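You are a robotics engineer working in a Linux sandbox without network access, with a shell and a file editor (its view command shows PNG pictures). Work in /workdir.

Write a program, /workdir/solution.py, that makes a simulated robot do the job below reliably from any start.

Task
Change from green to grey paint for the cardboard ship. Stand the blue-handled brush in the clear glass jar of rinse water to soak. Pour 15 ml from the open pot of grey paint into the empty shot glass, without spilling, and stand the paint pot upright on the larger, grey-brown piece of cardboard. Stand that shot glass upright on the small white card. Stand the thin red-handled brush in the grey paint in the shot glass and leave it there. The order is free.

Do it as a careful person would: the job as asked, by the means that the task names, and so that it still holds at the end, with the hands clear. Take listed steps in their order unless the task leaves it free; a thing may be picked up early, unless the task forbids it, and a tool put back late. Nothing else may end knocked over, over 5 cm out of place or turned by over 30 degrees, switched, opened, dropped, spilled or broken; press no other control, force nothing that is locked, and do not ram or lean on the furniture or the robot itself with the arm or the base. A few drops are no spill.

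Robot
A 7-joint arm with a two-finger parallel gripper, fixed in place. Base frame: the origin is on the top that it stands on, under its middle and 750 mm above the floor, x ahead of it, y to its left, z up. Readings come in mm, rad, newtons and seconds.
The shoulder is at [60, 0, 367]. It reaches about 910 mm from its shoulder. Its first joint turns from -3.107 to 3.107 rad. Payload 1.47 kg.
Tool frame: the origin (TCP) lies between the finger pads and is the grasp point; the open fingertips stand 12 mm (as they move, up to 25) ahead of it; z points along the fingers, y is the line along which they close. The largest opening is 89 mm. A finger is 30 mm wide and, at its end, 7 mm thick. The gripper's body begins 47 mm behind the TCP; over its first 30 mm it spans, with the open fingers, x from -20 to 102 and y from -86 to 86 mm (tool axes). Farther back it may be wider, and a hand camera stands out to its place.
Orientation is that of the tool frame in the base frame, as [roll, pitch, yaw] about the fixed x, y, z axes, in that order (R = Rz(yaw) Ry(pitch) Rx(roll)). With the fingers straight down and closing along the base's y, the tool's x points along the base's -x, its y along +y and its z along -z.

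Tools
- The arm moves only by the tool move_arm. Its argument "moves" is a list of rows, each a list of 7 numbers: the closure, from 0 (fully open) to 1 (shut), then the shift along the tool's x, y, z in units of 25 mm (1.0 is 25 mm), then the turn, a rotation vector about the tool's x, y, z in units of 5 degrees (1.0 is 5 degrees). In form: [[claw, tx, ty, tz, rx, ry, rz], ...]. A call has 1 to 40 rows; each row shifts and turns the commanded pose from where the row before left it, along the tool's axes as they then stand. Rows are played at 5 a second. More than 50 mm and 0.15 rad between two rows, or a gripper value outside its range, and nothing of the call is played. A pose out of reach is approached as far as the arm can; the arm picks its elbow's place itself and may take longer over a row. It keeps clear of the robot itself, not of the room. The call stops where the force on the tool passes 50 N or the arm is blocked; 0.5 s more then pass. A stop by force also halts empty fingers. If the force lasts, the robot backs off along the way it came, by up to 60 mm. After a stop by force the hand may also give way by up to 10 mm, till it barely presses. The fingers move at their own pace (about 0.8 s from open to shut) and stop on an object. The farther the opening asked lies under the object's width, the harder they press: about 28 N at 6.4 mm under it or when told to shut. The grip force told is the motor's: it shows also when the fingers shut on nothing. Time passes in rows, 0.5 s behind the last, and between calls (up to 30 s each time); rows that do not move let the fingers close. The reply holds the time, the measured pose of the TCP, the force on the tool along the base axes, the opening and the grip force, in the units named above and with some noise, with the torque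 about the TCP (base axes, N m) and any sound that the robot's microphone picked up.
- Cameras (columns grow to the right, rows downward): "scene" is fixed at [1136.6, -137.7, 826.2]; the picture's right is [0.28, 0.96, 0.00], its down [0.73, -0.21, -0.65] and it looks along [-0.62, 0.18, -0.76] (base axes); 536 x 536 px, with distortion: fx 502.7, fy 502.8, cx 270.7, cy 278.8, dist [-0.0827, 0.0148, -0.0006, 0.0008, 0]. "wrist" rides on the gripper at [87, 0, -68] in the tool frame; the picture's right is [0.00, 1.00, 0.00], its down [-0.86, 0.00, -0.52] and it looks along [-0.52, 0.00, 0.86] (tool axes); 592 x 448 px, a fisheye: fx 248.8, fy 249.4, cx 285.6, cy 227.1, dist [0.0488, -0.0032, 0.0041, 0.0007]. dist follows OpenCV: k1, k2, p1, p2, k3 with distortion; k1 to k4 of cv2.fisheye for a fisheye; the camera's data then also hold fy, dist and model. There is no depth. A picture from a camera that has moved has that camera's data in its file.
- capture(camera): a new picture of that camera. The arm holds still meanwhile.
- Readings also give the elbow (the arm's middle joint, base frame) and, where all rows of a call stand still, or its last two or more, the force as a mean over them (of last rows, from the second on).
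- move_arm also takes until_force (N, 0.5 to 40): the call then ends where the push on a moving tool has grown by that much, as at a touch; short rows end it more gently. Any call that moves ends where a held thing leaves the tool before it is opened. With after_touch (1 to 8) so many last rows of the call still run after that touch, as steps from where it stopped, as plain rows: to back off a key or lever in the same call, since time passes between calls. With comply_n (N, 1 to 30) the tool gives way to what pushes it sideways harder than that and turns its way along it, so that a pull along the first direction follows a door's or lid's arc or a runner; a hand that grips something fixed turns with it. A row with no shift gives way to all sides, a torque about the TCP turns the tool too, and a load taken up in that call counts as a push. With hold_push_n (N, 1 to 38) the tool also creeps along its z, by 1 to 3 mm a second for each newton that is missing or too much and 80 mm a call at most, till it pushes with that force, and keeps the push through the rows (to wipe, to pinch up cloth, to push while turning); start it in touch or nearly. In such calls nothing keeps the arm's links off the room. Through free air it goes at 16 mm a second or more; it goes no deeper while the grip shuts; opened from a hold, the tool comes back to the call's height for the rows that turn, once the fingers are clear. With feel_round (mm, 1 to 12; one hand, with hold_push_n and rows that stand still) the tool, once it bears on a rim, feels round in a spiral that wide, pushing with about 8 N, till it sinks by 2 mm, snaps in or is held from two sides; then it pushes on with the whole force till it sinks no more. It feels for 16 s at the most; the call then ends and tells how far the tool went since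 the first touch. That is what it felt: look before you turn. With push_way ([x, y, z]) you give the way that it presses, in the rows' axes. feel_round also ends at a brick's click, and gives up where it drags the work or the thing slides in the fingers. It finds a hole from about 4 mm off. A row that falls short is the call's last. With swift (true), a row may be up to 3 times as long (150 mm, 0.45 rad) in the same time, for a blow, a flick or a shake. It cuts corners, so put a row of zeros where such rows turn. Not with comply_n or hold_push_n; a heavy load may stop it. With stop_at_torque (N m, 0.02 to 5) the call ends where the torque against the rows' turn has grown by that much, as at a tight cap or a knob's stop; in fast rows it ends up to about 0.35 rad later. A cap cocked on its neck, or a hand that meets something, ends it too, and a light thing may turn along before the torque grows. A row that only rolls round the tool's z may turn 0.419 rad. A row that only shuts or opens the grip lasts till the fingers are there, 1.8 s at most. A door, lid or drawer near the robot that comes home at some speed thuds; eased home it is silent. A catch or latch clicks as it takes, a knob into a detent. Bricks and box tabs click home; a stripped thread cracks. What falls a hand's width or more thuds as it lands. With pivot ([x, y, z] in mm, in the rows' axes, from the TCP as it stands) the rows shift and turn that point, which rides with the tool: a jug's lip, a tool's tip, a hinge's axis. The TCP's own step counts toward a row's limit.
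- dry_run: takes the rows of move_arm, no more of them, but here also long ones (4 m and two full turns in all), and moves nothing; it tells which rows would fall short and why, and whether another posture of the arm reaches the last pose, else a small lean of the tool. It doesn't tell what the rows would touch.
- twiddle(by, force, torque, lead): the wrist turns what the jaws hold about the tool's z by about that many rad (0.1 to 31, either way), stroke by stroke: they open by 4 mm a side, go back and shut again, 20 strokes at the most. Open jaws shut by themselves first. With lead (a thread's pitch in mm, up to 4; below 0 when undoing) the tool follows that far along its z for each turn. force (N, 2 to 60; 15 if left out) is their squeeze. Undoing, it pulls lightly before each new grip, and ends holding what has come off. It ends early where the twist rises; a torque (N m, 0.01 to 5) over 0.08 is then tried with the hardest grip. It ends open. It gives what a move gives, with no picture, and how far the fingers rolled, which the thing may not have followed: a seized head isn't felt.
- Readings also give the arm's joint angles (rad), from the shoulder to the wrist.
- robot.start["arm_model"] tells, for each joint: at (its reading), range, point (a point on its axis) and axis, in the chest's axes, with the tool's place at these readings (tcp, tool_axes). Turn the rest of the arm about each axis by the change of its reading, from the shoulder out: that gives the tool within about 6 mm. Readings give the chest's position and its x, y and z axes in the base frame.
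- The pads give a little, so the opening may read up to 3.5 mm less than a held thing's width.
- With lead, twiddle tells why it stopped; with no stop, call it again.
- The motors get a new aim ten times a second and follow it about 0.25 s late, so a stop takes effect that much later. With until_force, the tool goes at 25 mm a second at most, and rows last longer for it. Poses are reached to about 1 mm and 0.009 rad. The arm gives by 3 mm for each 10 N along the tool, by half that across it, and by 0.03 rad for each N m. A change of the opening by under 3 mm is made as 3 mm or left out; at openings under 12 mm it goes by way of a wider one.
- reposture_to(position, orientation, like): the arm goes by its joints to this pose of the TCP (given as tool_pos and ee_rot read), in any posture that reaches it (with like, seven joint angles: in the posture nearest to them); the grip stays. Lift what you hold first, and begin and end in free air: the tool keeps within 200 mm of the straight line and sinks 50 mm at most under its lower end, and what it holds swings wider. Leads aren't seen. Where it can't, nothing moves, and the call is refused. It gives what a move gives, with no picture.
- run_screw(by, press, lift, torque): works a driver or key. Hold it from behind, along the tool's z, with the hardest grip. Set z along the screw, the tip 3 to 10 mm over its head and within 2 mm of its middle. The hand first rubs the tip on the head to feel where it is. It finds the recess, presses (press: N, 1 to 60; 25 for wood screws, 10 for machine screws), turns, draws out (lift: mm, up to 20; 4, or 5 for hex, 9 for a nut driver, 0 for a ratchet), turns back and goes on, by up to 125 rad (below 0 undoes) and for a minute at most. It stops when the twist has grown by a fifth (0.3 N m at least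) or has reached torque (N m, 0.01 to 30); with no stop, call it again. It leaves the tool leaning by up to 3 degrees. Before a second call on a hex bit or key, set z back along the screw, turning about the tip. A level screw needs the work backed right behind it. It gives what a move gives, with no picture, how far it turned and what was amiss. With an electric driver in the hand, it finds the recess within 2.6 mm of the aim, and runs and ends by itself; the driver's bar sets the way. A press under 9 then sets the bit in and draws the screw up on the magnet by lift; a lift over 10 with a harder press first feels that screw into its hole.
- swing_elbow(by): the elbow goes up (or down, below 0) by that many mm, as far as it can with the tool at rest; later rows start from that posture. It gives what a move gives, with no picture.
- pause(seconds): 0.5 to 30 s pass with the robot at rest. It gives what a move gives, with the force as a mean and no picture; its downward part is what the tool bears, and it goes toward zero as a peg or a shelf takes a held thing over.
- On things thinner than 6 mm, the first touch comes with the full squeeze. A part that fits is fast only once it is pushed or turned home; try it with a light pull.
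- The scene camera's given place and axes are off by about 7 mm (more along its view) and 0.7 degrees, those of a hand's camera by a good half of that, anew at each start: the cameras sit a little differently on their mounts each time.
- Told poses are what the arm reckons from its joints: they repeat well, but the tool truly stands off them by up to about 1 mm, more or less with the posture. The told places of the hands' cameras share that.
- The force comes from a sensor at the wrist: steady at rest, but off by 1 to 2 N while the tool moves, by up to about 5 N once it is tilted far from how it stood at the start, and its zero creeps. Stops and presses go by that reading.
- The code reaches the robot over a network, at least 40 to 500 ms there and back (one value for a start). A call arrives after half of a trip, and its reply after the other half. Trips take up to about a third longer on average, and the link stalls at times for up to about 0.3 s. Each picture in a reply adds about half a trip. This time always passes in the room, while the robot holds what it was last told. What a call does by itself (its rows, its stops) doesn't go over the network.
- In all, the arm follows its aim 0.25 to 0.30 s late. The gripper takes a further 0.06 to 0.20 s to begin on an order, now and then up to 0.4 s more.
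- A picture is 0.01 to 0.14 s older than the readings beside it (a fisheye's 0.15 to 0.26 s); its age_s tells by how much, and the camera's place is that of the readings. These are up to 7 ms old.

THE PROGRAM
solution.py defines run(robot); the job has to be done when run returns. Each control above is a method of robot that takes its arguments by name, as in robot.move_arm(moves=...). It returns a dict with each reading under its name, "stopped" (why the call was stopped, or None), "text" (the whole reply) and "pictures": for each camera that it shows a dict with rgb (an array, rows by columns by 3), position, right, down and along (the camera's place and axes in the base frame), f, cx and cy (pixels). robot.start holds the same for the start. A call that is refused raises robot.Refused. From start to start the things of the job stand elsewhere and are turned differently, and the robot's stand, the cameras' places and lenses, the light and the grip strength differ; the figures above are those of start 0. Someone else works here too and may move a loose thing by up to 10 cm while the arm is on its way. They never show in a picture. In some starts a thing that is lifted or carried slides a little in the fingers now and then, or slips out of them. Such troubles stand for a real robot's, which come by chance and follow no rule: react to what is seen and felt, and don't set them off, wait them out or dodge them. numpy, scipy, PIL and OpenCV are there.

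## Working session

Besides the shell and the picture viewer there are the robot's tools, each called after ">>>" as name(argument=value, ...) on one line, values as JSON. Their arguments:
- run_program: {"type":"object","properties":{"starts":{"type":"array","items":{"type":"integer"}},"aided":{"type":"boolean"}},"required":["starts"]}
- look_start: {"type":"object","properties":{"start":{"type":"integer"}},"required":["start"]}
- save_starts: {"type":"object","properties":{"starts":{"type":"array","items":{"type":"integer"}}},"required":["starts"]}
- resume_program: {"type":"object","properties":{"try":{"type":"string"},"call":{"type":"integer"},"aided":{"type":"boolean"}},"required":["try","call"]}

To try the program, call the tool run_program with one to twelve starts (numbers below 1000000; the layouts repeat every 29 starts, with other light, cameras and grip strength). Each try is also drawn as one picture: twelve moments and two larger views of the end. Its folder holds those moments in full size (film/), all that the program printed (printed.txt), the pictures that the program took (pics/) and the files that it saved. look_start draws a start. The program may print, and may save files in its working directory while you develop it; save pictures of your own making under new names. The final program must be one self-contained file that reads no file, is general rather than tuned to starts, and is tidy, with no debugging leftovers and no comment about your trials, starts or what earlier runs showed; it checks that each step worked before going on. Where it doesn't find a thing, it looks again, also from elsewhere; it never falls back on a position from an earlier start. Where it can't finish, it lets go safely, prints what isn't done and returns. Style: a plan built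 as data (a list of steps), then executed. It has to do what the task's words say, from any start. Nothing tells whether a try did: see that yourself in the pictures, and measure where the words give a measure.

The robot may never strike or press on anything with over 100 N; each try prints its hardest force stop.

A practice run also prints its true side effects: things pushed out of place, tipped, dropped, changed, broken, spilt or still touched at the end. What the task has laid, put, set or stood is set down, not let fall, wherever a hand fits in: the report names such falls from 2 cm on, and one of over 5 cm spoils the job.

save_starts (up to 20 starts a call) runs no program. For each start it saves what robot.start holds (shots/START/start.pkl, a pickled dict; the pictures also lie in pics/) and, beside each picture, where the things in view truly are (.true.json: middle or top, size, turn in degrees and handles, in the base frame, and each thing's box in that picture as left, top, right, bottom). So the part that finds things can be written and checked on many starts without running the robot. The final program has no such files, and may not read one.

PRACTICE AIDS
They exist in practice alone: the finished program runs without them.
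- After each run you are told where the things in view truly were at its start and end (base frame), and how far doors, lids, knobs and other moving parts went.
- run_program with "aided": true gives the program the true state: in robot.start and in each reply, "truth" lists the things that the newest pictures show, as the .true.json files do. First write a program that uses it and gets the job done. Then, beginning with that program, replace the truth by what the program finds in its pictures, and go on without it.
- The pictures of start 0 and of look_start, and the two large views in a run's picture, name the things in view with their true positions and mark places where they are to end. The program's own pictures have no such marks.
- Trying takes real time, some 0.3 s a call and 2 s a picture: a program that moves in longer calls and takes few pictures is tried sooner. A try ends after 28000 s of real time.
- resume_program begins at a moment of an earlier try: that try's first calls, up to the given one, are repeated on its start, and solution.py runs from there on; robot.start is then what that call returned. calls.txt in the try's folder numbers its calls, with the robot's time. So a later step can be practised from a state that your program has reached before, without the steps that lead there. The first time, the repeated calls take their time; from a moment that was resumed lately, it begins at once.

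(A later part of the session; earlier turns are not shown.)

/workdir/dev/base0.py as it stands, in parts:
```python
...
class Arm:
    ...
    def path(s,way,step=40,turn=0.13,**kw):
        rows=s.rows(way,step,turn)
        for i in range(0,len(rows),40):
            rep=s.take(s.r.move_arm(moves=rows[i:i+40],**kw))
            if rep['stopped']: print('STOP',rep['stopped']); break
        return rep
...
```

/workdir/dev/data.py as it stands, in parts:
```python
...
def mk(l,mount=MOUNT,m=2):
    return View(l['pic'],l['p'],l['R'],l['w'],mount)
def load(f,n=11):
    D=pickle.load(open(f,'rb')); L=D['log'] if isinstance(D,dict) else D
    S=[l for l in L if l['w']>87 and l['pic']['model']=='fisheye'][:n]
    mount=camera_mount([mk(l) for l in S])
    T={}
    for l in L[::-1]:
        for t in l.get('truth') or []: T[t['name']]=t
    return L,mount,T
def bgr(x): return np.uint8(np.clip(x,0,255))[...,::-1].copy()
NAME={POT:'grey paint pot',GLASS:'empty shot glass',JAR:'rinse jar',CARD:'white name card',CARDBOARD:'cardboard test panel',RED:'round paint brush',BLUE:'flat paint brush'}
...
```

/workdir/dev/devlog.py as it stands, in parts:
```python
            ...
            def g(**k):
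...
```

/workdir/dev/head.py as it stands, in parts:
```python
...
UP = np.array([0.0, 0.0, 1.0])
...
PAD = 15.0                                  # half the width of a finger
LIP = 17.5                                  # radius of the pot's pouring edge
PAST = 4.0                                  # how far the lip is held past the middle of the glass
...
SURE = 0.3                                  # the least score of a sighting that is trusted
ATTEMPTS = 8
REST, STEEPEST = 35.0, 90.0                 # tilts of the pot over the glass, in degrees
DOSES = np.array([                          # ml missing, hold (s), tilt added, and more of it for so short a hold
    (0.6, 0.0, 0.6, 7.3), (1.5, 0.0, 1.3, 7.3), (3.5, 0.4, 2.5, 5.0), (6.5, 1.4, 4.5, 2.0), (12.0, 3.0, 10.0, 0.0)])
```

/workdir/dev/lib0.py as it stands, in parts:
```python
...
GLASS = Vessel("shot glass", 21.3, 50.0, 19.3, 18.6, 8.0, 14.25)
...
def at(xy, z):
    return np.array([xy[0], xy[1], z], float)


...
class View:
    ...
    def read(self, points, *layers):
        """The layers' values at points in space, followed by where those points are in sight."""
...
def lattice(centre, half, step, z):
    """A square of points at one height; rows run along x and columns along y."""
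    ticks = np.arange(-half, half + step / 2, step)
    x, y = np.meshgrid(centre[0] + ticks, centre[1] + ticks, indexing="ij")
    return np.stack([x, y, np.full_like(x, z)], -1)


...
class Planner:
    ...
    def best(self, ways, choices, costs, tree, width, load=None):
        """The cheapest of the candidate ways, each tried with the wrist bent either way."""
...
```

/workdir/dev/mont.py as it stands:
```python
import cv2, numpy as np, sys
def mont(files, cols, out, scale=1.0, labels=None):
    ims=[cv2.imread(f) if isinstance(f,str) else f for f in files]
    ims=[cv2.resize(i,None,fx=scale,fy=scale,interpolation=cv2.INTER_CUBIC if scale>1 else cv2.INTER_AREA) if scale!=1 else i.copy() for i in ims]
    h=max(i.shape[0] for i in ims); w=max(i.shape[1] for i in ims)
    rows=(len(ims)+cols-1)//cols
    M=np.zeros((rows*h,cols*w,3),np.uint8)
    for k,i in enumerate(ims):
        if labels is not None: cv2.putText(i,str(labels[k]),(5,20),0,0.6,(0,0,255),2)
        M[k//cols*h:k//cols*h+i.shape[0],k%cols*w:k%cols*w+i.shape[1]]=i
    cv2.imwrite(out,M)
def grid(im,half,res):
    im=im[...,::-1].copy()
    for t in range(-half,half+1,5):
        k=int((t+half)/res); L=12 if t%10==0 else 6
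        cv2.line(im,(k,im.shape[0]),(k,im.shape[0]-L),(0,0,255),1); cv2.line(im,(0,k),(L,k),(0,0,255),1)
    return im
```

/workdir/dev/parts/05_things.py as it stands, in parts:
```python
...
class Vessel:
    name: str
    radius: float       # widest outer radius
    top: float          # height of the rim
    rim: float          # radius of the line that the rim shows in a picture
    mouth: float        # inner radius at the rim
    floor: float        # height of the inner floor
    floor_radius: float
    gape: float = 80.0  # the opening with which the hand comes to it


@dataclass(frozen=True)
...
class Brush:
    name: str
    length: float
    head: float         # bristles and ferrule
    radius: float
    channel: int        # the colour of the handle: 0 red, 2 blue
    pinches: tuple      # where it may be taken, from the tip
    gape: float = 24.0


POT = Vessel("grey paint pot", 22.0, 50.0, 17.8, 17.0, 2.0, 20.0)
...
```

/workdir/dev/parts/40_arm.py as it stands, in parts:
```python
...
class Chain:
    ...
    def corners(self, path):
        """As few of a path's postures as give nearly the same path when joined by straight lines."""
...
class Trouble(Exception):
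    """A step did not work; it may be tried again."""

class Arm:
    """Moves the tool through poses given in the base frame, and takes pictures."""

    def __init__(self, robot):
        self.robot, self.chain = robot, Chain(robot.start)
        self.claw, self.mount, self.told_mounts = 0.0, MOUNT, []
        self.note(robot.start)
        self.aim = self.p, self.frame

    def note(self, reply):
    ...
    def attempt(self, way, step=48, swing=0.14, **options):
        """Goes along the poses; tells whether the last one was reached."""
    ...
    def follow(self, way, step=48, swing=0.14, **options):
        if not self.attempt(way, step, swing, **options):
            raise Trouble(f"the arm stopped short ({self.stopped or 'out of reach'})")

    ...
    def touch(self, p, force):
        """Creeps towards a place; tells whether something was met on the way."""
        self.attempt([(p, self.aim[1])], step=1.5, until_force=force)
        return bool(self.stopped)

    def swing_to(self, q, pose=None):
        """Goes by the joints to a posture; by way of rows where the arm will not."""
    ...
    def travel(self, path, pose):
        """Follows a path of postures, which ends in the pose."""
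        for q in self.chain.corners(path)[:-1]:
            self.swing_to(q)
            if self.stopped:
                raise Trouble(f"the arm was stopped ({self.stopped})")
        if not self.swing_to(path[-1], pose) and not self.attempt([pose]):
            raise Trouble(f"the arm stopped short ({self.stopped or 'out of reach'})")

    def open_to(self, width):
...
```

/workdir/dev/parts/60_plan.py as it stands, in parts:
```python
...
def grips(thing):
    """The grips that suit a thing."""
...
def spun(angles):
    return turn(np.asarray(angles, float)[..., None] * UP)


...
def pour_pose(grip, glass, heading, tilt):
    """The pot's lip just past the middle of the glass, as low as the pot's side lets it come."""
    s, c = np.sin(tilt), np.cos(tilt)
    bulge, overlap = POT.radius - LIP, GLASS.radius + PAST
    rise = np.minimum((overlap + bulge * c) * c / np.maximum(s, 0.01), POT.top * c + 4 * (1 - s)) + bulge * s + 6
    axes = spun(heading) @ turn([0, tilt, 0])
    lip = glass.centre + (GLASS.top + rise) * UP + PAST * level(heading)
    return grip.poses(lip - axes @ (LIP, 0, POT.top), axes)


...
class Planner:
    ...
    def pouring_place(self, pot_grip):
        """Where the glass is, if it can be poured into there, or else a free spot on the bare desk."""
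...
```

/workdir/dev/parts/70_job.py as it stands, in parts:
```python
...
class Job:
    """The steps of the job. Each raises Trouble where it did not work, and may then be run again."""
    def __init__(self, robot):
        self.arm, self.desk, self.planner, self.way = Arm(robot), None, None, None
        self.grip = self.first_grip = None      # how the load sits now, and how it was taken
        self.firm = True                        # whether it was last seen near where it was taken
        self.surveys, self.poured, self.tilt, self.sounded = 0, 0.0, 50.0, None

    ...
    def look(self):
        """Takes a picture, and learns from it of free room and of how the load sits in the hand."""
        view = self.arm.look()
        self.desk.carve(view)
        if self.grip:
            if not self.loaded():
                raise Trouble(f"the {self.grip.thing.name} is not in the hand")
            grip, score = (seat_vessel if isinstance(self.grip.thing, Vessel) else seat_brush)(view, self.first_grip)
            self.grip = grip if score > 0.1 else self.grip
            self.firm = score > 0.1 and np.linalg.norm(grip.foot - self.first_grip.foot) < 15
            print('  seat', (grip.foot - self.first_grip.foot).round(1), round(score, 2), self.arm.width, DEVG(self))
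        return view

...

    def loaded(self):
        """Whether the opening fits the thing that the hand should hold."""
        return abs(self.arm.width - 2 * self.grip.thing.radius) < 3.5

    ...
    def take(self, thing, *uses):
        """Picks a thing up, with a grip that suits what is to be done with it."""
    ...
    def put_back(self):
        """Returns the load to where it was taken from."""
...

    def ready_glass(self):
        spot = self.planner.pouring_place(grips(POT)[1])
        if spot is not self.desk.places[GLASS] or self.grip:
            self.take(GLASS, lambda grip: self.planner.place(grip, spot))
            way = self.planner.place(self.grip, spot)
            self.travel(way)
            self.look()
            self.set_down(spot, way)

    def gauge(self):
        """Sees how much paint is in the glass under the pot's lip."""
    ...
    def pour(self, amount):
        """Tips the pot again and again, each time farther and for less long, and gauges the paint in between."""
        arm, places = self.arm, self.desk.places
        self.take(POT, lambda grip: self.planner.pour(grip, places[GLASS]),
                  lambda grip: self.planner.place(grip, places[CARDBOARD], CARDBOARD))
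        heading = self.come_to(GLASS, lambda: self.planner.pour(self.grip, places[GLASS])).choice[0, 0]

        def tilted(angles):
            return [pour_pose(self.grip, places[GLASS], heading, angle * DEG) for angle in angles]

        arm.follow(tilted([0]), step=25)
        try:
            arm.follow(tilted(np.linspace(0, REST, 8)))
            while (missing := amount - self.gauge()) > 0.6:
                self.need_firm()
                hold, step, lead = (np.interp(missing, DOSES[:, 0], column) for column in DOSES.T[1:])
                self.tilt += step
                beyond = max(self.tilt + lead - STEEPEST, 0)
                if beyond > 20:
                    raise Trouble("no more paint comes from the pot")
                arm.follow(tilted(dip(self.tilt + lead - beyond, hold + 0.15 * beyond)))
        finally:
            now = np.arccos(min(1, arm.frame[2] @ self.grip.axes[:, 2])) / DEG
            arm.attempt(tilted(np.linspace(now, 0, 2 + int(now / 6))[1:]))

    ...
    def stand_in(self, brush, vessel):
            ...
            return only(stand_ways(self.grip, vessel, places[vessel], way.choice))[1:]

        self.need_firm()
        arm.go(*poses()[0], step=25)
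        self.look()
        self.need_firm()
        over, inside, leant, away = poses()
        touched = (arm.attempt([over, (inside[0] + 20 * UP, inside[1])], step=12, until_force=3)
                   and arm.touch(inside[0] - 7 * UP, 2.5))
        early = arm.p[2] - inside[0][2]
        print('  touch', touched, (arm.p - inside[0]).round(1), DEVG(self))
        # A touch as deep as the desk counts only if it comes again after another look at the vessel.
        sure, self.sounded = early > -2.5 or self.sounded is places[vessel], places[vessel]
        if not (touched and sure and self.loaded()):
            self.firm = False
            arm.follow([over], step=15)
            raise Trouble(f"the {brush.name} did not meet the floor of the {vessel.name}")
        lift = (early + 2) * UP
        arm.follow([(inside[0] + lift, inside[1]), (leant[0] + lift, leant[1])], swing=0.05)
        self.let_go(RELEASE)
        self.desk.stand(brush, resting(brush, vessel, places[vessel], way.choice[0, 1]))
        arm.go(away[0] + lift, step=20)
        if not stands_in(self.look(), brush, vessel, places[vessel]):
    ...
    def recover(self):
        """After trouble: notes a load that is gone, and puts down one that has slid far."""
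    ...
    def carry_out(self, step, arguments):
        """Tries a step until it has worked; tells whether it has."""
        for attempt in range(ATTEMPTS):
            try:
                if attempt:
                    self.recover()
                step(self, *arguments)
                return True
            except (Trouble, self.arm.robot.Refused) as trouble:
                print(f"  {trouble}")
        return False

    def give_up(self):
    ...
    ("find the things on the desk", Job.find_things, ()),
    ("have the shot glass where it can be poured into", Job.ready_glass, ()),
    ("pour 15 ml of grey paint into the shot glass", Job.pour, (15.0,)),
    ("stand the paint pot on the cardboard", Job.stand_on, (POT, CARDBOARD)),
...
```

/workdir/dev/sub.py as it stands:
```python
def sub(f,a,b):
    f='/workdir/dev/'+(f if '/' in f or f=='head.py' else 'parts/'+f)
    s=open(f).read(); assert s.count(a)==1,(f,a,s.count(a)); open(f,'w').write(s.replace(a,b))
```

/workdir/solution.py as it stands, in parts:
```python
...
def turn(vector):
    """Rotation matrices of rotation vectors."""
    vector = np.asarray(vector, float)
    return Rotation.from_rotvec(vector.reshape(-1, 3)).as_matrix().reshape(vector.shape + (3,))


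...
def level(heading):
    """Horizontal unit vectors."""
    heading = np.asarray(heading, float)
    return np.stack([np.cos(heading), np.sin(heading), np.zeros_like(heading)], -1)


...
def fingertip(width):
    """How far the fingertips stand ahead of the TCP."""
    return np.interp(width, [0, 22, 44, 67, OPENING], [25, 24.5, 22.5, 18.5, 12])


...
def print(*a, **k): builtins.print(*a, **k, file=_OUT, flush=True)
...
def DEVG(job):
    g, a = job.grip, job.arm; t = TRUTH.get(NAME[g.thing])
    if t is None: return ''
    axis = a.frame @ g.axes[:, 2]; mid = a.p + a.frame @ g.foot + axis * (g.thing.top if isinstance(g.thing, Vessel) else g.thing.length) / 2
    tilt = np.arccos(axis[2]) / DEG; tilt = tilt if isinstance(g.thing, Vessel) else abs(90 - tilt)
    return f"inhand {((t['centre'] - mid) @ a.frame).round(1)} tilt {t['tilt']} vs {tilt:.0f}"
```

View /workdir/view/a.png

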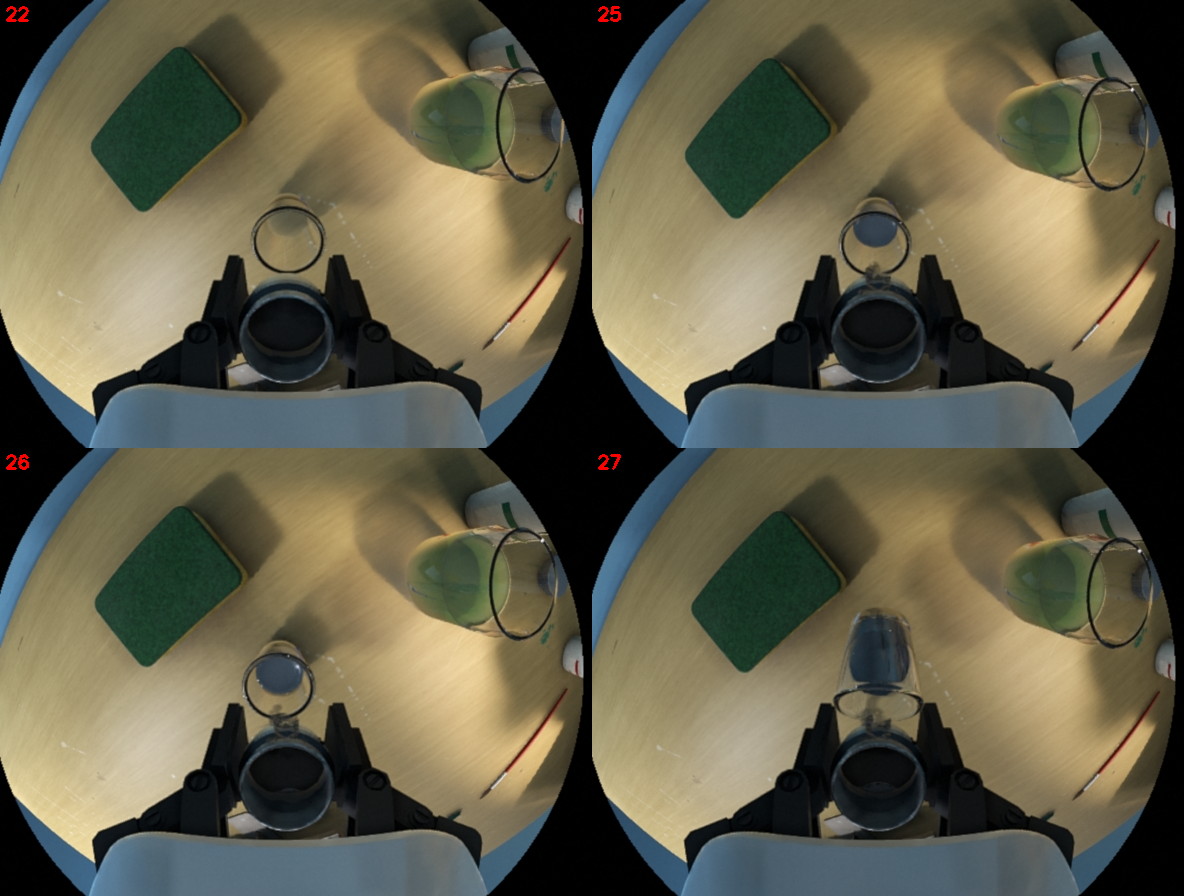

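```bash
cd /workdir/dev && cat data.py; python t_trace.py 01 02 2>/dev/null | grep -E "==|slide" | grep -B1 -E "pot|glass" | grep -v "^--" | cut -c1-150 | head -70
```

```text
import sys,pickle,glob,json,time; sys.path.insert(0,'/workdir/dev')
from lib0 import *
from mont import *
np.set_printoptions(precision=2,suppress=True,linewidth=170)
def mk(l,mount=MOUNT,m=2):
    return View(l['pic'],l['p'],l['R'],l['w'],mount)
def load(f,n=11):
    D=pickle.load(open(f,'rb')); L=D['log'] if isinstance(D,dict) else D
    S=[l for l in L if l['w']>87 and l['pic']['model']=='fisheye'][:n]
    mount=camera_mount([mk(l) for l in S])
    T={}
    for l in L[::-1]:
        for t in l.get('truth') or []: T[t['name']]=t
    return L,mount,T
def bgr(x): return np.uint8(np.clip(x,0,255))[...,::-1].copy()
NAME={POT:'grey paint pot',GLASS:'empty shot glass',JAR:'rinse jar',CARD:'white name card',CARDBOARD:'cardboard test panel',RED:'round paint brush',BLUE:'flat paint brush'}
def err(th,s,t):
    e=np.linalg.norm(s.centre[:2]-t['centre'][:2]); a=0
    if isinstance(th,Brush): a=wrap(s.heading-t['yaw']*DEG)/DEG
    if isinstance(th,Sheet): a=wrap(2*(s.heading-t['yaw']*DEG))/2/DEG
    return e,a
def truth_sighting(t): return Sighting(at(t['centre'],0),t.get('yaw',0)*DEG,1.0)
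def surveys(): return sorted(glob.glob('/workdir/runs/00[89]_*/log.pkl'),key=lambda f:int(f.split('start')[1].split('/')[0]))
def mkdesk(f):
    L,mount,T=load(f); V=[mk(l,mount) for l in L[:11]]
    d=Desk(V,np.mean([bearing(v.p) for v in V[5:]]))
    for th in THINGS: d.note(th,truth_sighting(T[NAME[th]]))
    return d,V,T
== 015_start2
   slide 36 79.7 move_arm empty shot glass [-9.9  0.4 12.2] -> [-13.1   0.2  16. ] w 41.7 z 90.7 tilt 1
   slide 61 125.8 move_arm grey paint pot [-4.3  0.2  2.9] -> [-7.9  0.1  1.8] w 42.3 z 94.2 tilt 31
   slide 73 149.2 move_arm grey paint pot [-7.9  0.1  1.8] -> [-6.4 -0.3  3.3] w 42.3 z 80.1 tilt 63
   slide 114 236.0 move_arm empty shot glass [-10.3  -0.6  10.8] -> [-22.1   1.8  25.7] w 42.3 z 89.9 tilt 6
== 015_start3
   slide 61 141.2 move_arm grey paint pot [-3.5 -0.3  3.4] -> [-4.6  1.2  2.2] w 42.8 z 89.8 tilt 0
   slide 94 215.8 reposture_to grey paint pot [-4.6  1.2  2.2] -> [-4.7 -0.9  3. ] w 42.4 z 160.5 tilt 2
== 015_start6
   slide 79 164.3 pause grey paint pot [-4.8  0.6  2.3] -> [-4.2 -0.7  4.4] w 42.4 z 79.4 tilt 84
   slide 83 173.0 reposture_to grey paint pot [-4.2 -0.7  4.4] -> [-7.8 -0.4  2.2] w 42.4 z 180.0 tilt 1
   slide 104 210.5 move_arm empty shot glass [-10.7  -0.1  10.7] -> [-12.8  -1.6  11.1] w 41.3 z 51.6 tilt 6
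== 020_start10
   slide 38 78.8 move_arm empty shot glass [-10.    0.8  11.6] -> [-17.7   1.1  21.5] w 41.5 z 64.8 tilt 1
   slide 61 120.1 reposture_to grey paint pot [-3.8 -0.8  3.6] -> [-4.2  1.2  4.5] w 43.2 z 180.2 tilt 1
   slide 70 143.4 move_arm grey paint pot [-4.2  1.2  4.5] -> [-4.3  1.   7. ] w 42.5 z 93.6 tilt 41
   slide 74 158.7 move_arm grey paint pot [-4.3  1.   7. ] -> [-8.1  0.5  7.5] w 42.5 z 97.8 tilt 39
   slide 98 224.2 move_arm empty shot glass [-10.4   1.6  11.4] -> [-10.2  -0.1  10. ] w 41.2 z 112.2 tilt 3
== 021_start10
   slide 90 168.9 reposture_to grey paint pot [-2.6 -0.4  4.5] -> [-4.2  1.   3.9] w 43.2 z 299.7 tilt 1
   slide 110 224.1 reposture_to grey paint pot [-4.2  1.   3.9] -> [-2.9 -0.5  4.9] w 43.2 z 158.5 tilt 1
== 021_start12
   slide 44 95.0 reposture_to grey paint pot [-4.5  0.5  2.7] -> [-6.  -0.7  1. ] w 42.8 z 140.0 tilt 1
   slide 57 135.5 move_arm grey paint pot [-6.  -0.7  1. ] -> [-3.9 -0.6  2.2] w 42.4 z 91.8 tilt 37
== 021_start26
   slide 41 93.8 reposture_to empty shot glass [-10.1   0.7  11.4] -> [-11.7   0.6  14.4] w 42.4 z 178.6 tilt 1
   slide 80 192.4 reposture_to grey paint pot [-4.8 -0.4  3. ] -> [-7.3  0.1  1.1] w 42.4 z 158.9 tilt 2
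== 021_start3
   slide 80 189.7 reposture_to grey paint pot [-6.3  0.3  1.6] -> [-9.9 -0.6  1.4] w 42.4 z 180.0 tilt 5
== 021_start8
   slide 64 139.3 reposture_to grey paint pot [-4.9 -0.4  2.3] -> [-7.  -0.1  1.1] w 42.4 z 259.7 tilt 2
   slide 68 146.8 reposture_to grey paint pot [-7.  -0.1  1.1] -> [-9.6 -0.4  0. ] w 42.4 z 259.8 tilt 6
   slide 69 148.3 reposture_to grey paint pot [-9.6 -0.4  0. ] -> [-12.6  -0.6  -0.5] w 42.0 z 260.6 tilt 9
== 022_start26
   slide 65 143.2 reposture_to grey paint pot [-3.7  0.1  3.1] -> [-7.9 -0.4  2.3] w 42.4 z 220.2 tilt 5
   slide 66 145.5 reposture_to grey paint pot [-7.9 -0.4  2.3] -> [-11.2  -0.1   2.8] w 42.4 z 219.9 tilt 9
== 022_start27
   slide 47 98.0 reposture_to grey paint pot [-2.7 -0.3  3.4] -> [-4.5 -1.1  2.5] w 43.5 z 140.0 tilt 0
```

```bash
cd /workdir/dev && cat > t_last_gauge.py <<'E'
from data import *
ims=[];lab=[]
for f in sorted(glob.glob('/workdir/runs/02[12]*/log.pkl')):
    L=pickle.load(open(f,'rb'))['log']; g=[l for l in L if 'gauge' in l['tag']]
    if g: ims.append(bgr(g[-1]['pic']['rgb'])[170:400,200:380]); lab.append(f.split('/')[-2][-9:])
mont(ims,7,'/workdir/view/a.png',1.0,lab)
E
python t_last_gauge.py
```

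```text
(no output)
```

View /workdir/view/a.png

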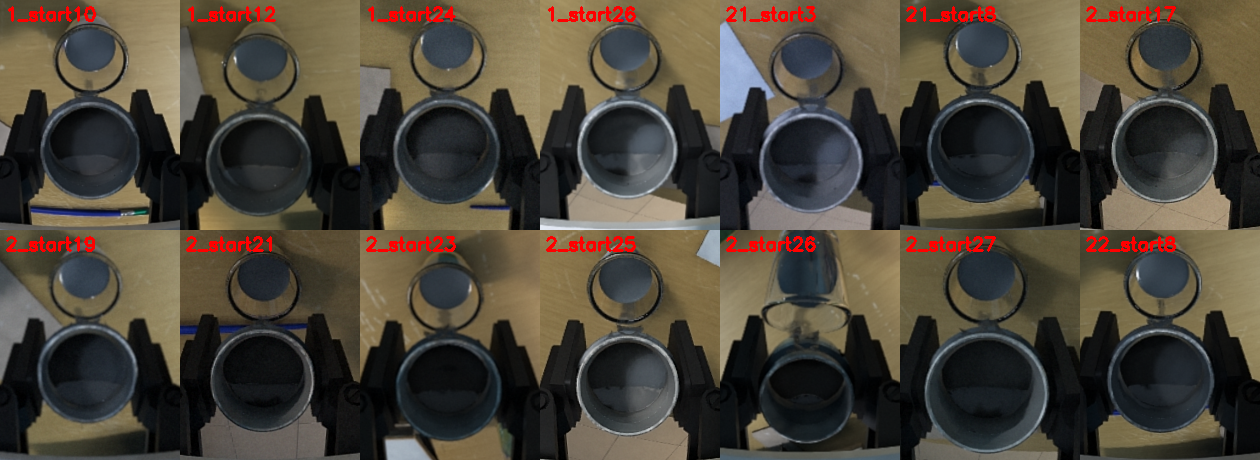

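```bash
cd /workdir/dev && cat > t_after.py <<'E'
from data import *
ims=[];lab=[]
for f in sorted(glob.glob(f'/workdir/runs/{sys.argv[1]}*/log.pkl')):
    L=pickle.load(open(f,'rb'))['log']; g=[i for i,l in enumerate(L) if 'gauge' in l['tag']]
    if not g: continue
    t=[x for x in L[g[-1]]['truth'] or [] if x['name']==NAME[GLASS]]
    if not t: continue
    c=at(t[0]['centre'],0); best=None
    for l in L[g[-1]+1:]:
        tt=[x for x in l['truth'] or [] if x['name']==NAME[GLASS]]
        v=mk(l); d=np.linalg.norm(v.place-c); ok=v.read(lattice(c,40,20,0),v.green)[1].all()
        if ok and (not tt or np.linalg.norm(at(tt[0]['centre'],0)-c)>80) and (best is None or d<best[0]): best=(d,v)
    if best: ims.append(bgr(best[1].read(lattice(c,70,0.7,0),best[1].rgb)[0])); lab.append(f.split('/')[-2][-9:])
mont(ims,6,'/workdir/view/a.png',1.0,lab)
E
python t_after.py 02
```

```text
(no output)
```

View /workdir/view/a.png

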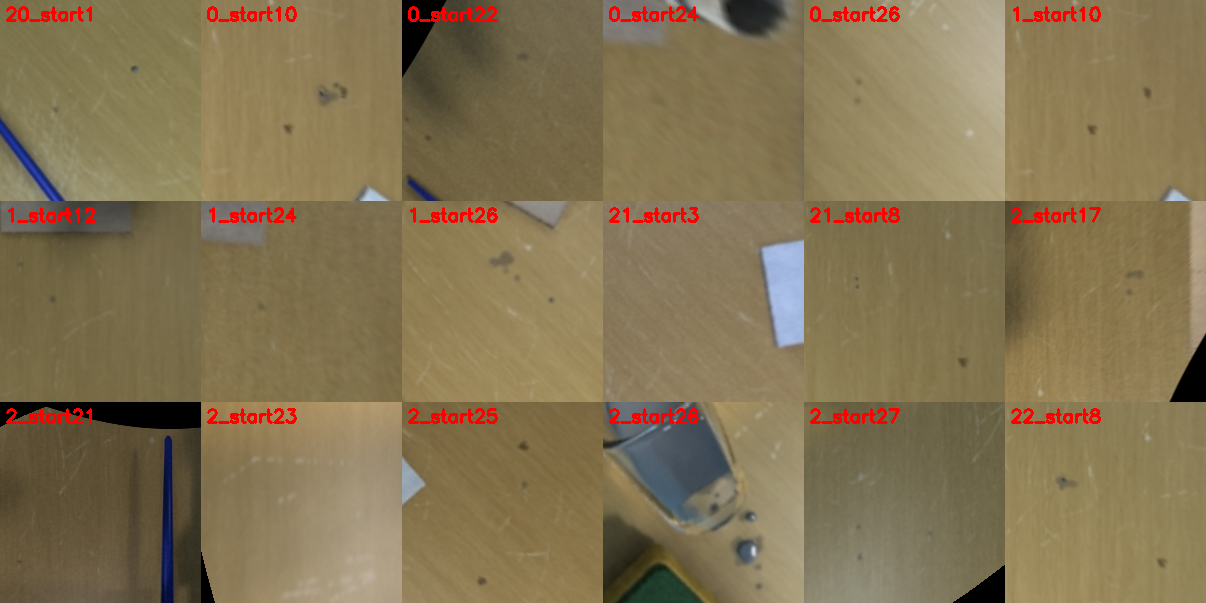

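```bash
cd /workdir && for s in 23 27; do sed -n '/stand the blue/,/stand the red/p' runs/022_start$s/dev.txt | cut -c1-170; done; grep -h poured runs/022_start25/dev.txt; echo; for f in runs/02[012]_*/dev.txt; do grep poured $f | tail -1 | tr '\n' ' '; grep -A30 'stand the blue' $f | grep -m1 'touch.*inhand' | cut -c1-80; done
```

```text
stand the blue brush in the rinse jar
  way 11 35 [ 0.1  0.7 -0.3  1.6  0.2  0.9  3. ] route 100 3 0 0.0
  spot blue brush 0.92 3.4 err [-2.4 -1.5]
  touch True [0.2 0.2 0.2] 24.0
  grip 7.2 [-0.1 -1.  -0. ] inhand [-2.5 -0.3  0. ] tilt 2 vs 0 0
  seat [-0.6  0.  -4.9] 0.23 7.2 inhand [-2.  -0.8 -0. ] tilt 2 vs 2
  way 6 34 [ 0.4  0.8 -0.   1.5 -1.2  1.6  2.4] route 140 4 0 0.03
  seat [-2.1 -1.2 -3.2] 0.19 7.2 inhand [-1.3  0.7  1. ] tilt 79 vs 79
  spot rinse jar 0.53 2.7 err [ 1.3 -1.3]
  seat [-4.  -2.5 13.6] 0.15 7.2 inhand [ 1.4  0.7 -0.6] tilt 93 vs 75
  touch True [-0.7 -0.9 -3.2] inhand [ 1.4  0.7 -1.4] tilt 86 vs 78
  the blue brush did not meet the floor of the rinse jar
  way 10 33 [ 0.1  0.7 -0.2  1.6  0.2  0.8  3. ] route 300 9 0 0.01
  touch True [ 0.   0.1 -0.1] inhand [ 1.2  0.1 -1.8] tilt 4 vs 6
  way 8 33 [ 0.1  0.7 -0.2  1.6  0.2  0.8  3. ] route 100 3 0 0.01
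  spot blue brush 0.96 1.2 err [-3.2  0.5]
  touch True [ 0.4 -0.1  0.1] 24.3
  grip 7.2 [-0.4  0.  -0.1] inhand [-2.7 -0.3 -0.1] tilt 1 vs 0 0
  seat [-0.5  1.2 -4.9] 0.24 7.2 inhand [-2.4 -0.8  0.5] tilt 2 vs 2
  way 8 28 [ 0.6  0.9 -0.   1.6  1.8 -1.5 -0.6] route 180 5 0   refused it found no way there; nothing moved
2.22
  seat [-1.4  0.  -3.2] 0.2 7.2 inhand [-2.   0.6  1.1] tilt 80 vs 79
  spot rinse jar 0.62 2.9 err [ 1.8 -1.2]
  seat [-1.4  0.  -1.5] 0.18 7.2 inhand [-1.5  0.9  0.2] tilt 81 vs 78
  touch True [-0.2 -0.4  0.8] inhand [-1.5  0.   0.7] tilt 81 vs 78
  stands [6.  0.8] 1.0 16
stand the red brush in the shot glass
stand the blue brush in the rinse jar
  way 10 53 [-0.   0.6 -0.1  1.7  0.1  0.8  3. ] route 100 3 0 0.0
  spot blue brush 0.94 7.2 err [-3.8 -1.8]
  touch True [0.1 0.2 0.4] 23.7
  grip 7.2 [-0.6  0.1  0.3] inhand [-4.4  0.9  0.3] tilt 1 vs 0 0
  seat [-7.3 -1.3 -1.8] 0.25 7.2 inhand [2.6 0.8 0.8] tilt 1 vs 1
  way 5 39 [ 0.3  0.7 -0.   1.6 -1.2  1.7  2.4] route 140 4 0 0.03
  seat [-8.  -1.3  0. ] 0.22 7.2 inhand [ 2.8  0.3 -0.8] tilt 78 vs 79
  spot rinse jar 0.79 0.4 err [-0.3 -2.5]
  seat [-7.2 -3.9  0. ] 0.22 7.2 inhand [ 2.6  0.3 -0.2] tilt 83 vs 79
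  touch True [ 0.2 -0.  -4.4] inhand [ 2.8 -0.2 -0.3] tilt 83 vs 78
  the blue brush did not meet the floor of the rinse jar
  way 9 55 [-0.   0.6 -0.1  1.8  0.1  0.8  3. ] route 300 9 0 0.05
  touch True [0.4 0.7 0.2] inhand [2.9 1.7 0.2] tilt 1 vs 0
  way 7 55 [-0.   0.6 -0.1  1.8  0.1  0.8  3. ] route 100 3 0 0.03
  spot blue brush 0.94 3.5 err [-2.4 -1.2]
  touch True [0.1 0.2 0.4] 24.3
  grip 7.2 [-0.2 -0.   0.1] inhand [-2.6  1.2  0.1] tilt 1 vs 0 0
  seat [-9.4 -1.3  1.8] 0.25 7.2 inhand [ 6.4  1.6 -0.2] tilt 1 vs 1
  way 7 42 [ 0.5  0.9 -0.   1.7  1.8 -1.4 -0.6] route 140 4 0   refused it found no way there; nothing moved
2.23
  seat [-8.  -2.6  1.8] 0.23 7.2 inhand [ 5.2  0.4 -0.4] tilt 77 vs 78
  spot rinse jar 0.88 1.2 err [-0.  -1.4]
  seat [-8.5 -2.6  3.4] 0.21 7.2 inhand [ 6.2  0.  -0.5] tilt 79 vs 78
  touch False [-0.2 -0.7 -7.2] inhand [ 5.6 -0.2 -0.4] tilt 79 vs 78
  the blue brush did not meet the floor of the rinse jar
  way 8 55 [-0.   0.6 -0.1  1.7  0.1  0.8  3. ] route 300 9 0 0.03
  touch True [-0.1  0.6  0.2] inhand [ 6.1  1.2 -0.3] tilt 2 vs 1
  way 7 55 [-0.   0.6 -0.1  1.7  0.1  0.8  3. ] route 100 3 0 0.03
  spot blue brush 0.92 1.4 err [-2.2 -1.2]
  touch True [0.1 0.1 0.6] 24.3
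  grip 7.2 [0.4 0.1 0.3] inhand [-1.7  1.2  0.3] tilt 0 vs 0 0
  seat [-9.4  0.   1.8] 0.25 7.2 inhand [6.2 1.4 0.2] tilt 0 vs 1
  way 8 42 [ 0.5  0.2 -0.   2.3 -0.6  1.8  2.8] route 140 5 0 0.05
  seat [-8.  -1.3  1.8] 0.24 7.2 inhand [ 5.8  0.8 -0.6] tilt 77 vs 78
  spot rinse jar 0.85 3.9 err [-0.4 -6.4]
  seat [-7.9 -1.3  1.5] 0.25 7.2 inhand [ 5.2 -0.2 -0.2] tilt 87 vs 78
  touch False [-0.3  0.  -6.8] inhand [ 5.2 -0.1 -0.7] tilt 87 vs 78
  the blue brush did not meet the floor of the rinse jar
  way 9 55 [ 0.   0.6 -0.1  1.7  0.1  0.8  3. ] route 300 9 0 0.03
  touch True [ 0.3 -0.3  0.2] inhand [ 6.   1.7 -0. ] tilt 0 vs 1
  way 7 55 [ 0.   0.6 -0.1  1.7  0.1  0.8  3. ] route 100 3 0 0.03
  spot blue brush 0.88 1.2 err [-2.6 -1.5]
  touch True [ 0.3 -0.4  0.4] 24.3
  grip 7.2 [-0.5  1.5  0.2] inhand [-4.1  1.   0.2] tilt 0 vs 0 0
  seat [-8.7 -1.3  0. ] 0.25 7.2 inhand [4.7 1.4 0.7] tilt 0 vs 0
  way 9 42 [ 0.4  0.6 -0.   1.8 -0.5  2.1  2.8] route 140 4 0 0.01
  seat [-8.7 -1.3  0. ] 0.26 7.2 inhand [ 4.4  0.7 -0.3] tilt 78 vs 78
  spot rinse jar 0.85 3.9 err [-2.3 -5.6]
  seat [-8.  -1.3  0. ] 0.26 7.2 inhand [ 4.   0.5 -0.5] tilt 78 vs 78
  touch True [ 0.2 -0.6 -4.9] inhand [ 4.1  0.7 -0.4] tilt 77 vs 78
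  stands [4.12 1.1 ] 1.0 16
stand the red brush in the shot glass
have the shot glass where it can be poured into
  poured 50.0 0.0 0.04
  poured 60.0 0.0 0.04
  poured 70.0 7.4 0.35
  poured 75.6 11.0 0.36
  poured 78.4 13.1 0.35
  poured 80.0 14.3 0.35
  poured 80.7 16.6 0.34

  poured 81.0 14.9 0.32   touch True [ 0.2 -0.3  0.5] inhand [-1.  -0.1  1.2] tilt 80 vs 78
  poured 73.6 15.3 0.33   touch True [ 0.3  0.1 -0.1] inhand [-0.6  1.7  2.5] tilt 81 vs 78
  poured 81.3 14.7 0.32   touch True [ 0.6 -0.4  1.1] inhand [-1.8 -0.1  1.2] tilt 88 vs 78
  poured 80.8 16.0 0.28   touch True [0.2 0.6 0.1] inhand [-1.8 -0.6  1.5] tilt 89 vs 78
  poured 79.8 14.7 0.34   touch True [ 0.4  0.1 -0.6] inhand [-1.   1.1  2.5] tilt 84 vs 78
  poured 82.6 16.0 0.31   touch True [ 0.1 -0.1  0.5] inhand [-1.   0.2  1.4] tilt 80 vs 78
  poured 81.0 14.7 0.36   touch True [ 0.3 -0.4  0.2] inhand [-1.2  1.5  1. ] tilt 82 vs 78
  poured 79.5 14.7 0.32   touch True [ 0.5 -0.   0.4] inhand [-2.3  0.8  1.1] tilt 85 vs 78
  poured 80.2 14.5 0.35   touch True [ 0.3 -0.1 -1.1] inhand [-0.8  1.2  1.2] tilt 84 vs 78
  poured 80.8 14.7 0.33   touch True [-0.2 -0.3  1.9] inhand [-2.6  0.5  0.9] tilt 81 vs 78
  poured 81.6 14.5 0.3   touch True [ 0.5 -0.1 -1.2] inhand [-0.8  1.2  0.4] tilt 88 vs 78
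  poured 80.6 14.7 0.36   touch True [0.2 0.4 2.2] inhand [-3.  -0.   0.3] tilt 85 vs 78
  poured 80.8 14.9 0.39   touch True [ 0.7 -0.   2.3] inhand [-1.9 -0.2  1. ] tilt 80 vs 78
  poured 78.2 14.5 0.31   touch True [-0.7  0.2 -0.5] inhand [-1.5  0.6 -0.4] tilt 94 vs 78
  poured 80.9 15.3 0.38   touch True [-0.9  0.2  1.1] inhand [-1.7 -0.1  0.6] tilt 81 vs 78
  poured 80.2 14.5 0.32   touch True [-0.7 -0.9 -3.2] inhand [ 1.4  0.7 -1.4] tilt 86 vs 78
  poured 80.7 16.6 0.34   touch True [-0.   0.1  3.4] inhand [-4.3  0.8  0.7] tilt 86 vs 78
  poured 84.4 11.6 0.33   poured 81.1 15.1 0.38   touch True [ 0.2 -0.  -4.4] inhand [ 2.8 -0.2 -0.3] tilt 83 vs 78
  poured 80.2 15.5 0.35   touch True [ 0.5 -0.4  2. ] inhand [-2.8  0.4  1.3] tilt 85 vs 78
```

```bash
cd /workdir && for f in runs/02[012]_*/dev.txt; do echo -n "$(echo $f | cut -c6-17) "; grep '^  poured' $f | awk '{printf "%s:%s  ", $2, $3}'; echo; done
```

```text
020_start1/d 50.0:0.0  60.0:0.0  70.0:6.3  76.7:11.2  79.4:13.3  81.0:14.9  
020_start10/ 50.0:0.0  60.0:4.0  69.0:10.8  71.9:13.3  73.6:15.3  
020_start18/ 50.0:0.0  60.0:3.0  70.0:6.1  76.9:10.8  79.8:14.3  81.3:14.7  
020_start22/ 50.0:0.0  60.0:0.0  70.0:6.7  76.3:10.8  79.3:13.5  80.8:16.0  
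020_start24/ 50.0:0.0  60.0:0.0  70.0:7.0  76.0:11.8  78.3:13.5  79.8:14.7  
020_start26/ 50.0:0.0  60.0:0.0  70.0:6.3  76.7:10.8  79.6:13.5  81.1:14.5  82.6:16.0  
021_start10/ 50.0:0.0  60.0:0.0  70.0:6.7  76.3:10.7  79.4:13.1  81.0:14.7  
021_start12/ 50.0:0.0  60.0:0.0  70.0:6.3  76.7:11.0  79.5:14.7  
021_start24/ 50.0:0.0  60.0:0.0  70.0:7.4  75.6:10.5  78.8:13.3  80.2:14.5  
021_start26/ 50.0:0.0  60.0:0.0  70.0:6.5  76.5:11.0  79.3:13.3  80.8:14.7  
021_start3/d 50.0:0.0  60.0:0.0  70.0:5.8  77.2:10.7  80.3:13.5  81.6:14.5  
021_start8/d 50.0:0.0  60.0:0.0  70.0:6.3  76.7:11.4  79.2:13.5  80.6:14.7  
022_start17/ 50.0:0.0  60.0:0.0  70.0:7.2  75.8:11.0  78.6:13.1  80.2:14.3  80.8:14.9  
022_start19/ 50.0:0.0  60.0:2.5  70.0:7.2  75.8:11.6  78.2:14.5  
022_start21/ 50.0:0.0  60.0:1.6  70.0:6.9  76.1:11.6  78.6:12.8  80.3:14.3  80.9:15.3  
022_start23/ 50.0:0.0  60.0:0.0  70.0:7.0  76.0:10.8  78.9:13.5  80.2:14.5  
022_start25/ 50.0:0.0  60.0:0.0  70.0:7.4  75.6:11.0  78.4:13.1  80.0:14.3  80.7:16.6  
022_start26/ 50.0:0.0  60.0:0.0  70.0:0.0  80.0:8.7  84.4:11.6  
022_start27/ 50.0:0.0  60.0:0.0  70.0:6.7  76.3:11.6  78.7:12.8  80.4:14.3  81.1:15.1  
022_start8/d 50.0:0.0  60.0:0.0  70.0:7.0  76.0:11.0  78.8:13.3  80.2:15.5  
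```

```bash
cd /workdir/dev && python t_trace.py 01 02 2>/dev/null | awk '/^==/{r=$2} /moved/{ if (r!="022_start26" && r!="021_start26") print r, $0}' | grep -v "tilt [1-9][0-9]" | sed 's/  */ /g' | cut -c1-230 | awk '{k=$1" "$6" "$7; if(!(k in s)){s[k]=1; print}}' | head -40
```

```text
018_start0 moved 127 349.3 move_arm flat paint brush [ 537. -110. 4.] -7.0 -> [ 484. -123. 4.] -11.0 tilt 0 d 55.0 tcp [ 522. -109. 145.] 142.0 -> [ 525. -107. 33.] 31.0 last seen 125 w 24.4
020_start10 moved 200 404.6 move_arm round paint brush [224. -53. 3.] 68.0 -> [228. -54. 3.] 64.0 tilt 1 d 4.0 tcp [ 208. -109. 28.] 63.0 -> [ 208. -109. 29.] 63.0 last seen 199 w 0.0
021_start10 moved 34 74.1 move_arm empty shot glass [837. 7. 25.] -95.0 -> [780. -5. 25.] -97.0 tilt 0 d 58.0 tcp [764. 10. 135.] 132.0 -> [801. 9. 88.] 73.0 last seen 32 w 80.0
021_start10 moved 66 130.1 reposture_to grey paint pot [370. 100. 50.] 69.0 -> [371. 107. 25.] 65.0 tilt 0 d 26.0 tcp [370. 99. 55.] 5.0 -> [379. 97. 153.] 103.0 last seen 64 w 4.5
021_start12 moved 98 232.4 move_arm flat paint brush [ 587. -110. 4.] -7.0 -> [573. -40. 4.] 20.0 tilt 0 d 71.0 tcp [ 577. -108. 145.] 141.0 -> [ 575. -110. 33.] 31.0 last seen 96 w 23.6
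021_start24 moved 121 289.6 move_arm round paint brush [231. -81. 3.] 96.0 -> [260. -2. 3.] 97.0 tilt 0 d 84.0 tcp [ 261. -147. 144.] 159.0 -> [ 240. -142. 33.] 69.0 last seen 119 w 24.1
022_start8 moved 151 322.8 move_arm round paint brush [ 184. -136. 3.] 166.0 -> [ 246. -209. 3.] 162.0 tilt 0 d 96.0 tcp [ 259. -170. 145.] 164.0 -> [ 213. -141. 36.] 44.0 last seen 149 w 23.9
```

```bash
cd /workdir/dev && cat sub.py && python - <<'E'
from sub import sub
sub('60_plan.py','''    """The pot's lip just past the middle of the glass, as low as the pot's side lets it come."""
    s, c = np.sin(tilt), np.cos(tilt)
    bulge, overlap = POT.radius - LIP, GLASS.radius + PAST
    rise = np.minimum((overlap + bulge * c) * c / np.maximum(s, 0.01), POT.top * c + 4 * (1 - s)) + bulge * s + 6
    axes = spun(heading) @ turn([0, tilt, 0])
    lip = glass.centre + (GLASS.top + rise) * UP + PAST * level(heading)
''','''    """The pot's lip just past the middle of the glass, as low as the pot's side and the fingertips let it come."""
    s, c = np.sin(tilt), np.cos(tilt)
    bulge, overlap = POT.radius - LIP, GLASS.radius + PAST
    side = min((overlap + bulge * c) * c / max(s, 0.01), POT.top * c + 4 * (1 - s)) + bulge * s + 6
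    corner = ((PAD, 0, fingertip(2 * POT.radius)) - grip.foot) @ grip.axes - (LIP, 0, POT.top)
    rise, axes = max(side, corner @ (s, 0, -c) + 2.5), spun(heading) @ turn([0, tilt, 0])
    lip = glass.centre + (GLASS.top + rise) * UP + PAST * level(heading)
''')
sub('05_things.py','''    gape: float = 80.0  # the opening with which the hand comes to it
''','''    gape: float = 80.0  # the opening with which the hand comes to it
    play: float = 9.0   # how far it may slide in the fingers before it is taken anew
''')
sub('05_things.py','''    gape: float = 24.0
''','''    gape: float = 24.0
    play: float = 16.0
''')
sub('70_job.py','np.linalg.norm(grip.foot - self.first_grip.foot) < 15','np.linalg.norm(grip.foot - self.first_grip.foot) < grip.thing.play')
sub('70_job.py','''        self.surveys, self.poured, self.tilt, self.sounded = 0, 0.0, 50.0, None''','''        self.surveys, self.poured, self.tilt = 0, 0.0, FIRST_TILT''')
sub('70_job.py','''        if self.grip:
            return
        arm, places, grip =''','''        if self.holds(thing):
            return
        if self.grip:
            self.put_back()
        arm, places, grip =''')
sub('70_job.py','''    def loaded(self):''','''    def holds(self, thing):
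        return self.grip is not None and self.grip.thing is thing

    def loaded(self):''')
sub('70_job.py','''    def ready_glass(self):
        spot = self.planner.pouring_place(grips(POT)[1])
        if spot is not self.desk.places[GLASS] or self.grip:
''','''    def ready_glass(self):
        """Moves the shot glass to a free spot if it cannot well be poured into where it stands."""
        spot = self.planner.pouring_place(grips(POT)[1])
        if spot is not self.desk.places[GLASS] or self.holds(GLASS):
''')
sub('70_job.py','''        arm, places = self.arm, self.desk.places
        self.take(POT,''','''        arm, places = self.arm, self.desk.places
        self.ready_glass()
        self.tilt = max(self.tilt - 7, FIRST_TILT)
        self.take(POT,''')
sub('70_job.py','self.gauge()) > 0.6:','self.gauge()) > DOSES[0, 0]:')
sub('70_job.py','''    ("have the shot glass where it can be poured into", Job.ready_glass, ()),
''','')
sub('70_job.py','''                   and arm.touch(inside[0] - 7 * UP, 2.5))
        early = arm.p[2] - inside[0][2]
        print('  touch', touched, (arm.p - inside[0]).round(1), DEVG(self))
        # A touch as deep as the desk counts only if it comes again after another look at the vessel.
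        sure, self.sounded = early > -2.5 or self.sounded is places[vessel], places[vessel]
        if not (touched and sure and self.loaded()):
''','''                   and arm.touch(inside[0] - 14 * UP, 2.5))
        early = arm.p[2] - inside[0][2]
        print('  touch', touched, (arm.p - inside[0]).round(1), DEVG(self))
        if not (touched and self.loaded()):
''')
sub('70_job.py','''        for attempt in range(ATTEMPTS):
            try:
                if attempt:
                    self.recover()
                step(self, *arguments)
                return True
            except (Trouble, self.arm.robot.Refused) as trouble:
                print(f"  {trouble}")
        return False
''','''        failures = 0
        while failures < ATTEMPTS:
            try:
                if failures:
                    self.recover()
                step(self, *arguments)
                return True
            except (Trouble, self.arm.robot.Refused) as trouble:
                print(f"  {trouble}")
                failures += ATTEMPTS // 2 if isinstance(trouble, Knock) else 1
        return False
''')
sub('40_arm.py','''class Arm:
''','''class Knock(Trouble):
    """The arm has run into something; it is not to do so again and again."""


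class Arm:
''')
sub('40_arm.py','''        for q in self.chain.corners(path)[:-1]:
            self.swing_to(q)
            if self.stopped:
                raise Trouble(f"the arm was stopped ({self.stopped})")
        if not self.swing_to(path[-1], pose) and not self.attempt([pose]):
            raise Trouble(f"the arm stopped short ({self.stopped or 'out of reach'})")
''','''        corners = self.chain.corners(path)
        for q in corners:
            before = self.q
            there = self.swing_to(q, pose if q is corners[-1] else None)
            if self.stopped:
                knock = Knock(f"the arm was stopped ({self.stopped})")
                self.swing_to(before)
                raise knock
        if not there:
            self.follow([pose])
''')
E
sed -i 's/^REST, STEEPEST = 35.0, 90.0   *#/REST, FIRST_TILT, STEEPEST = 35, 50, 90     #/; s/(0.6, 0.0, 0.6, 7.3)/(0.75, 0.0, 0.7, 7.3)/; s/^ATTEMPTS = 8/ATTEMPTS = 10/' head.py; grep -n "REST\|0.75" head.py; sh mk.sh; cd ..; python -c "import ast;ast.parse(open('solution.py').read())"; cat dev/mk.sh
```

```text
def sub(f,a,b):
    f='/workdir/dev/'+(f if '/' in f or f=='head.py' else 'parts/'+f)
    s=open(f).read(); assert s.count(a)==1,(f,a,s.count(a)); open(f,'w').write(s.replace(a,b))
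24:REST, FIRST_TILT, STEEPEST = 35, 50, 90     # tilts of the pot over the glass, in degrees
26:    (0.75, 0.0, 0.7, 7.3), (1.5, 0.0, 1.3, 7.3), (3.5, 0.4, 2.5, 5.0), (6.5, 1.4, 4.5, 2.0), (12.0, 3.0, 10.0, 0.0)])
cd /workdir; cat dev/head.py dev/parts/*.py > dev/lib0.py; cat dev/lib0.py $1 dev/devlog.py > solution.py
```

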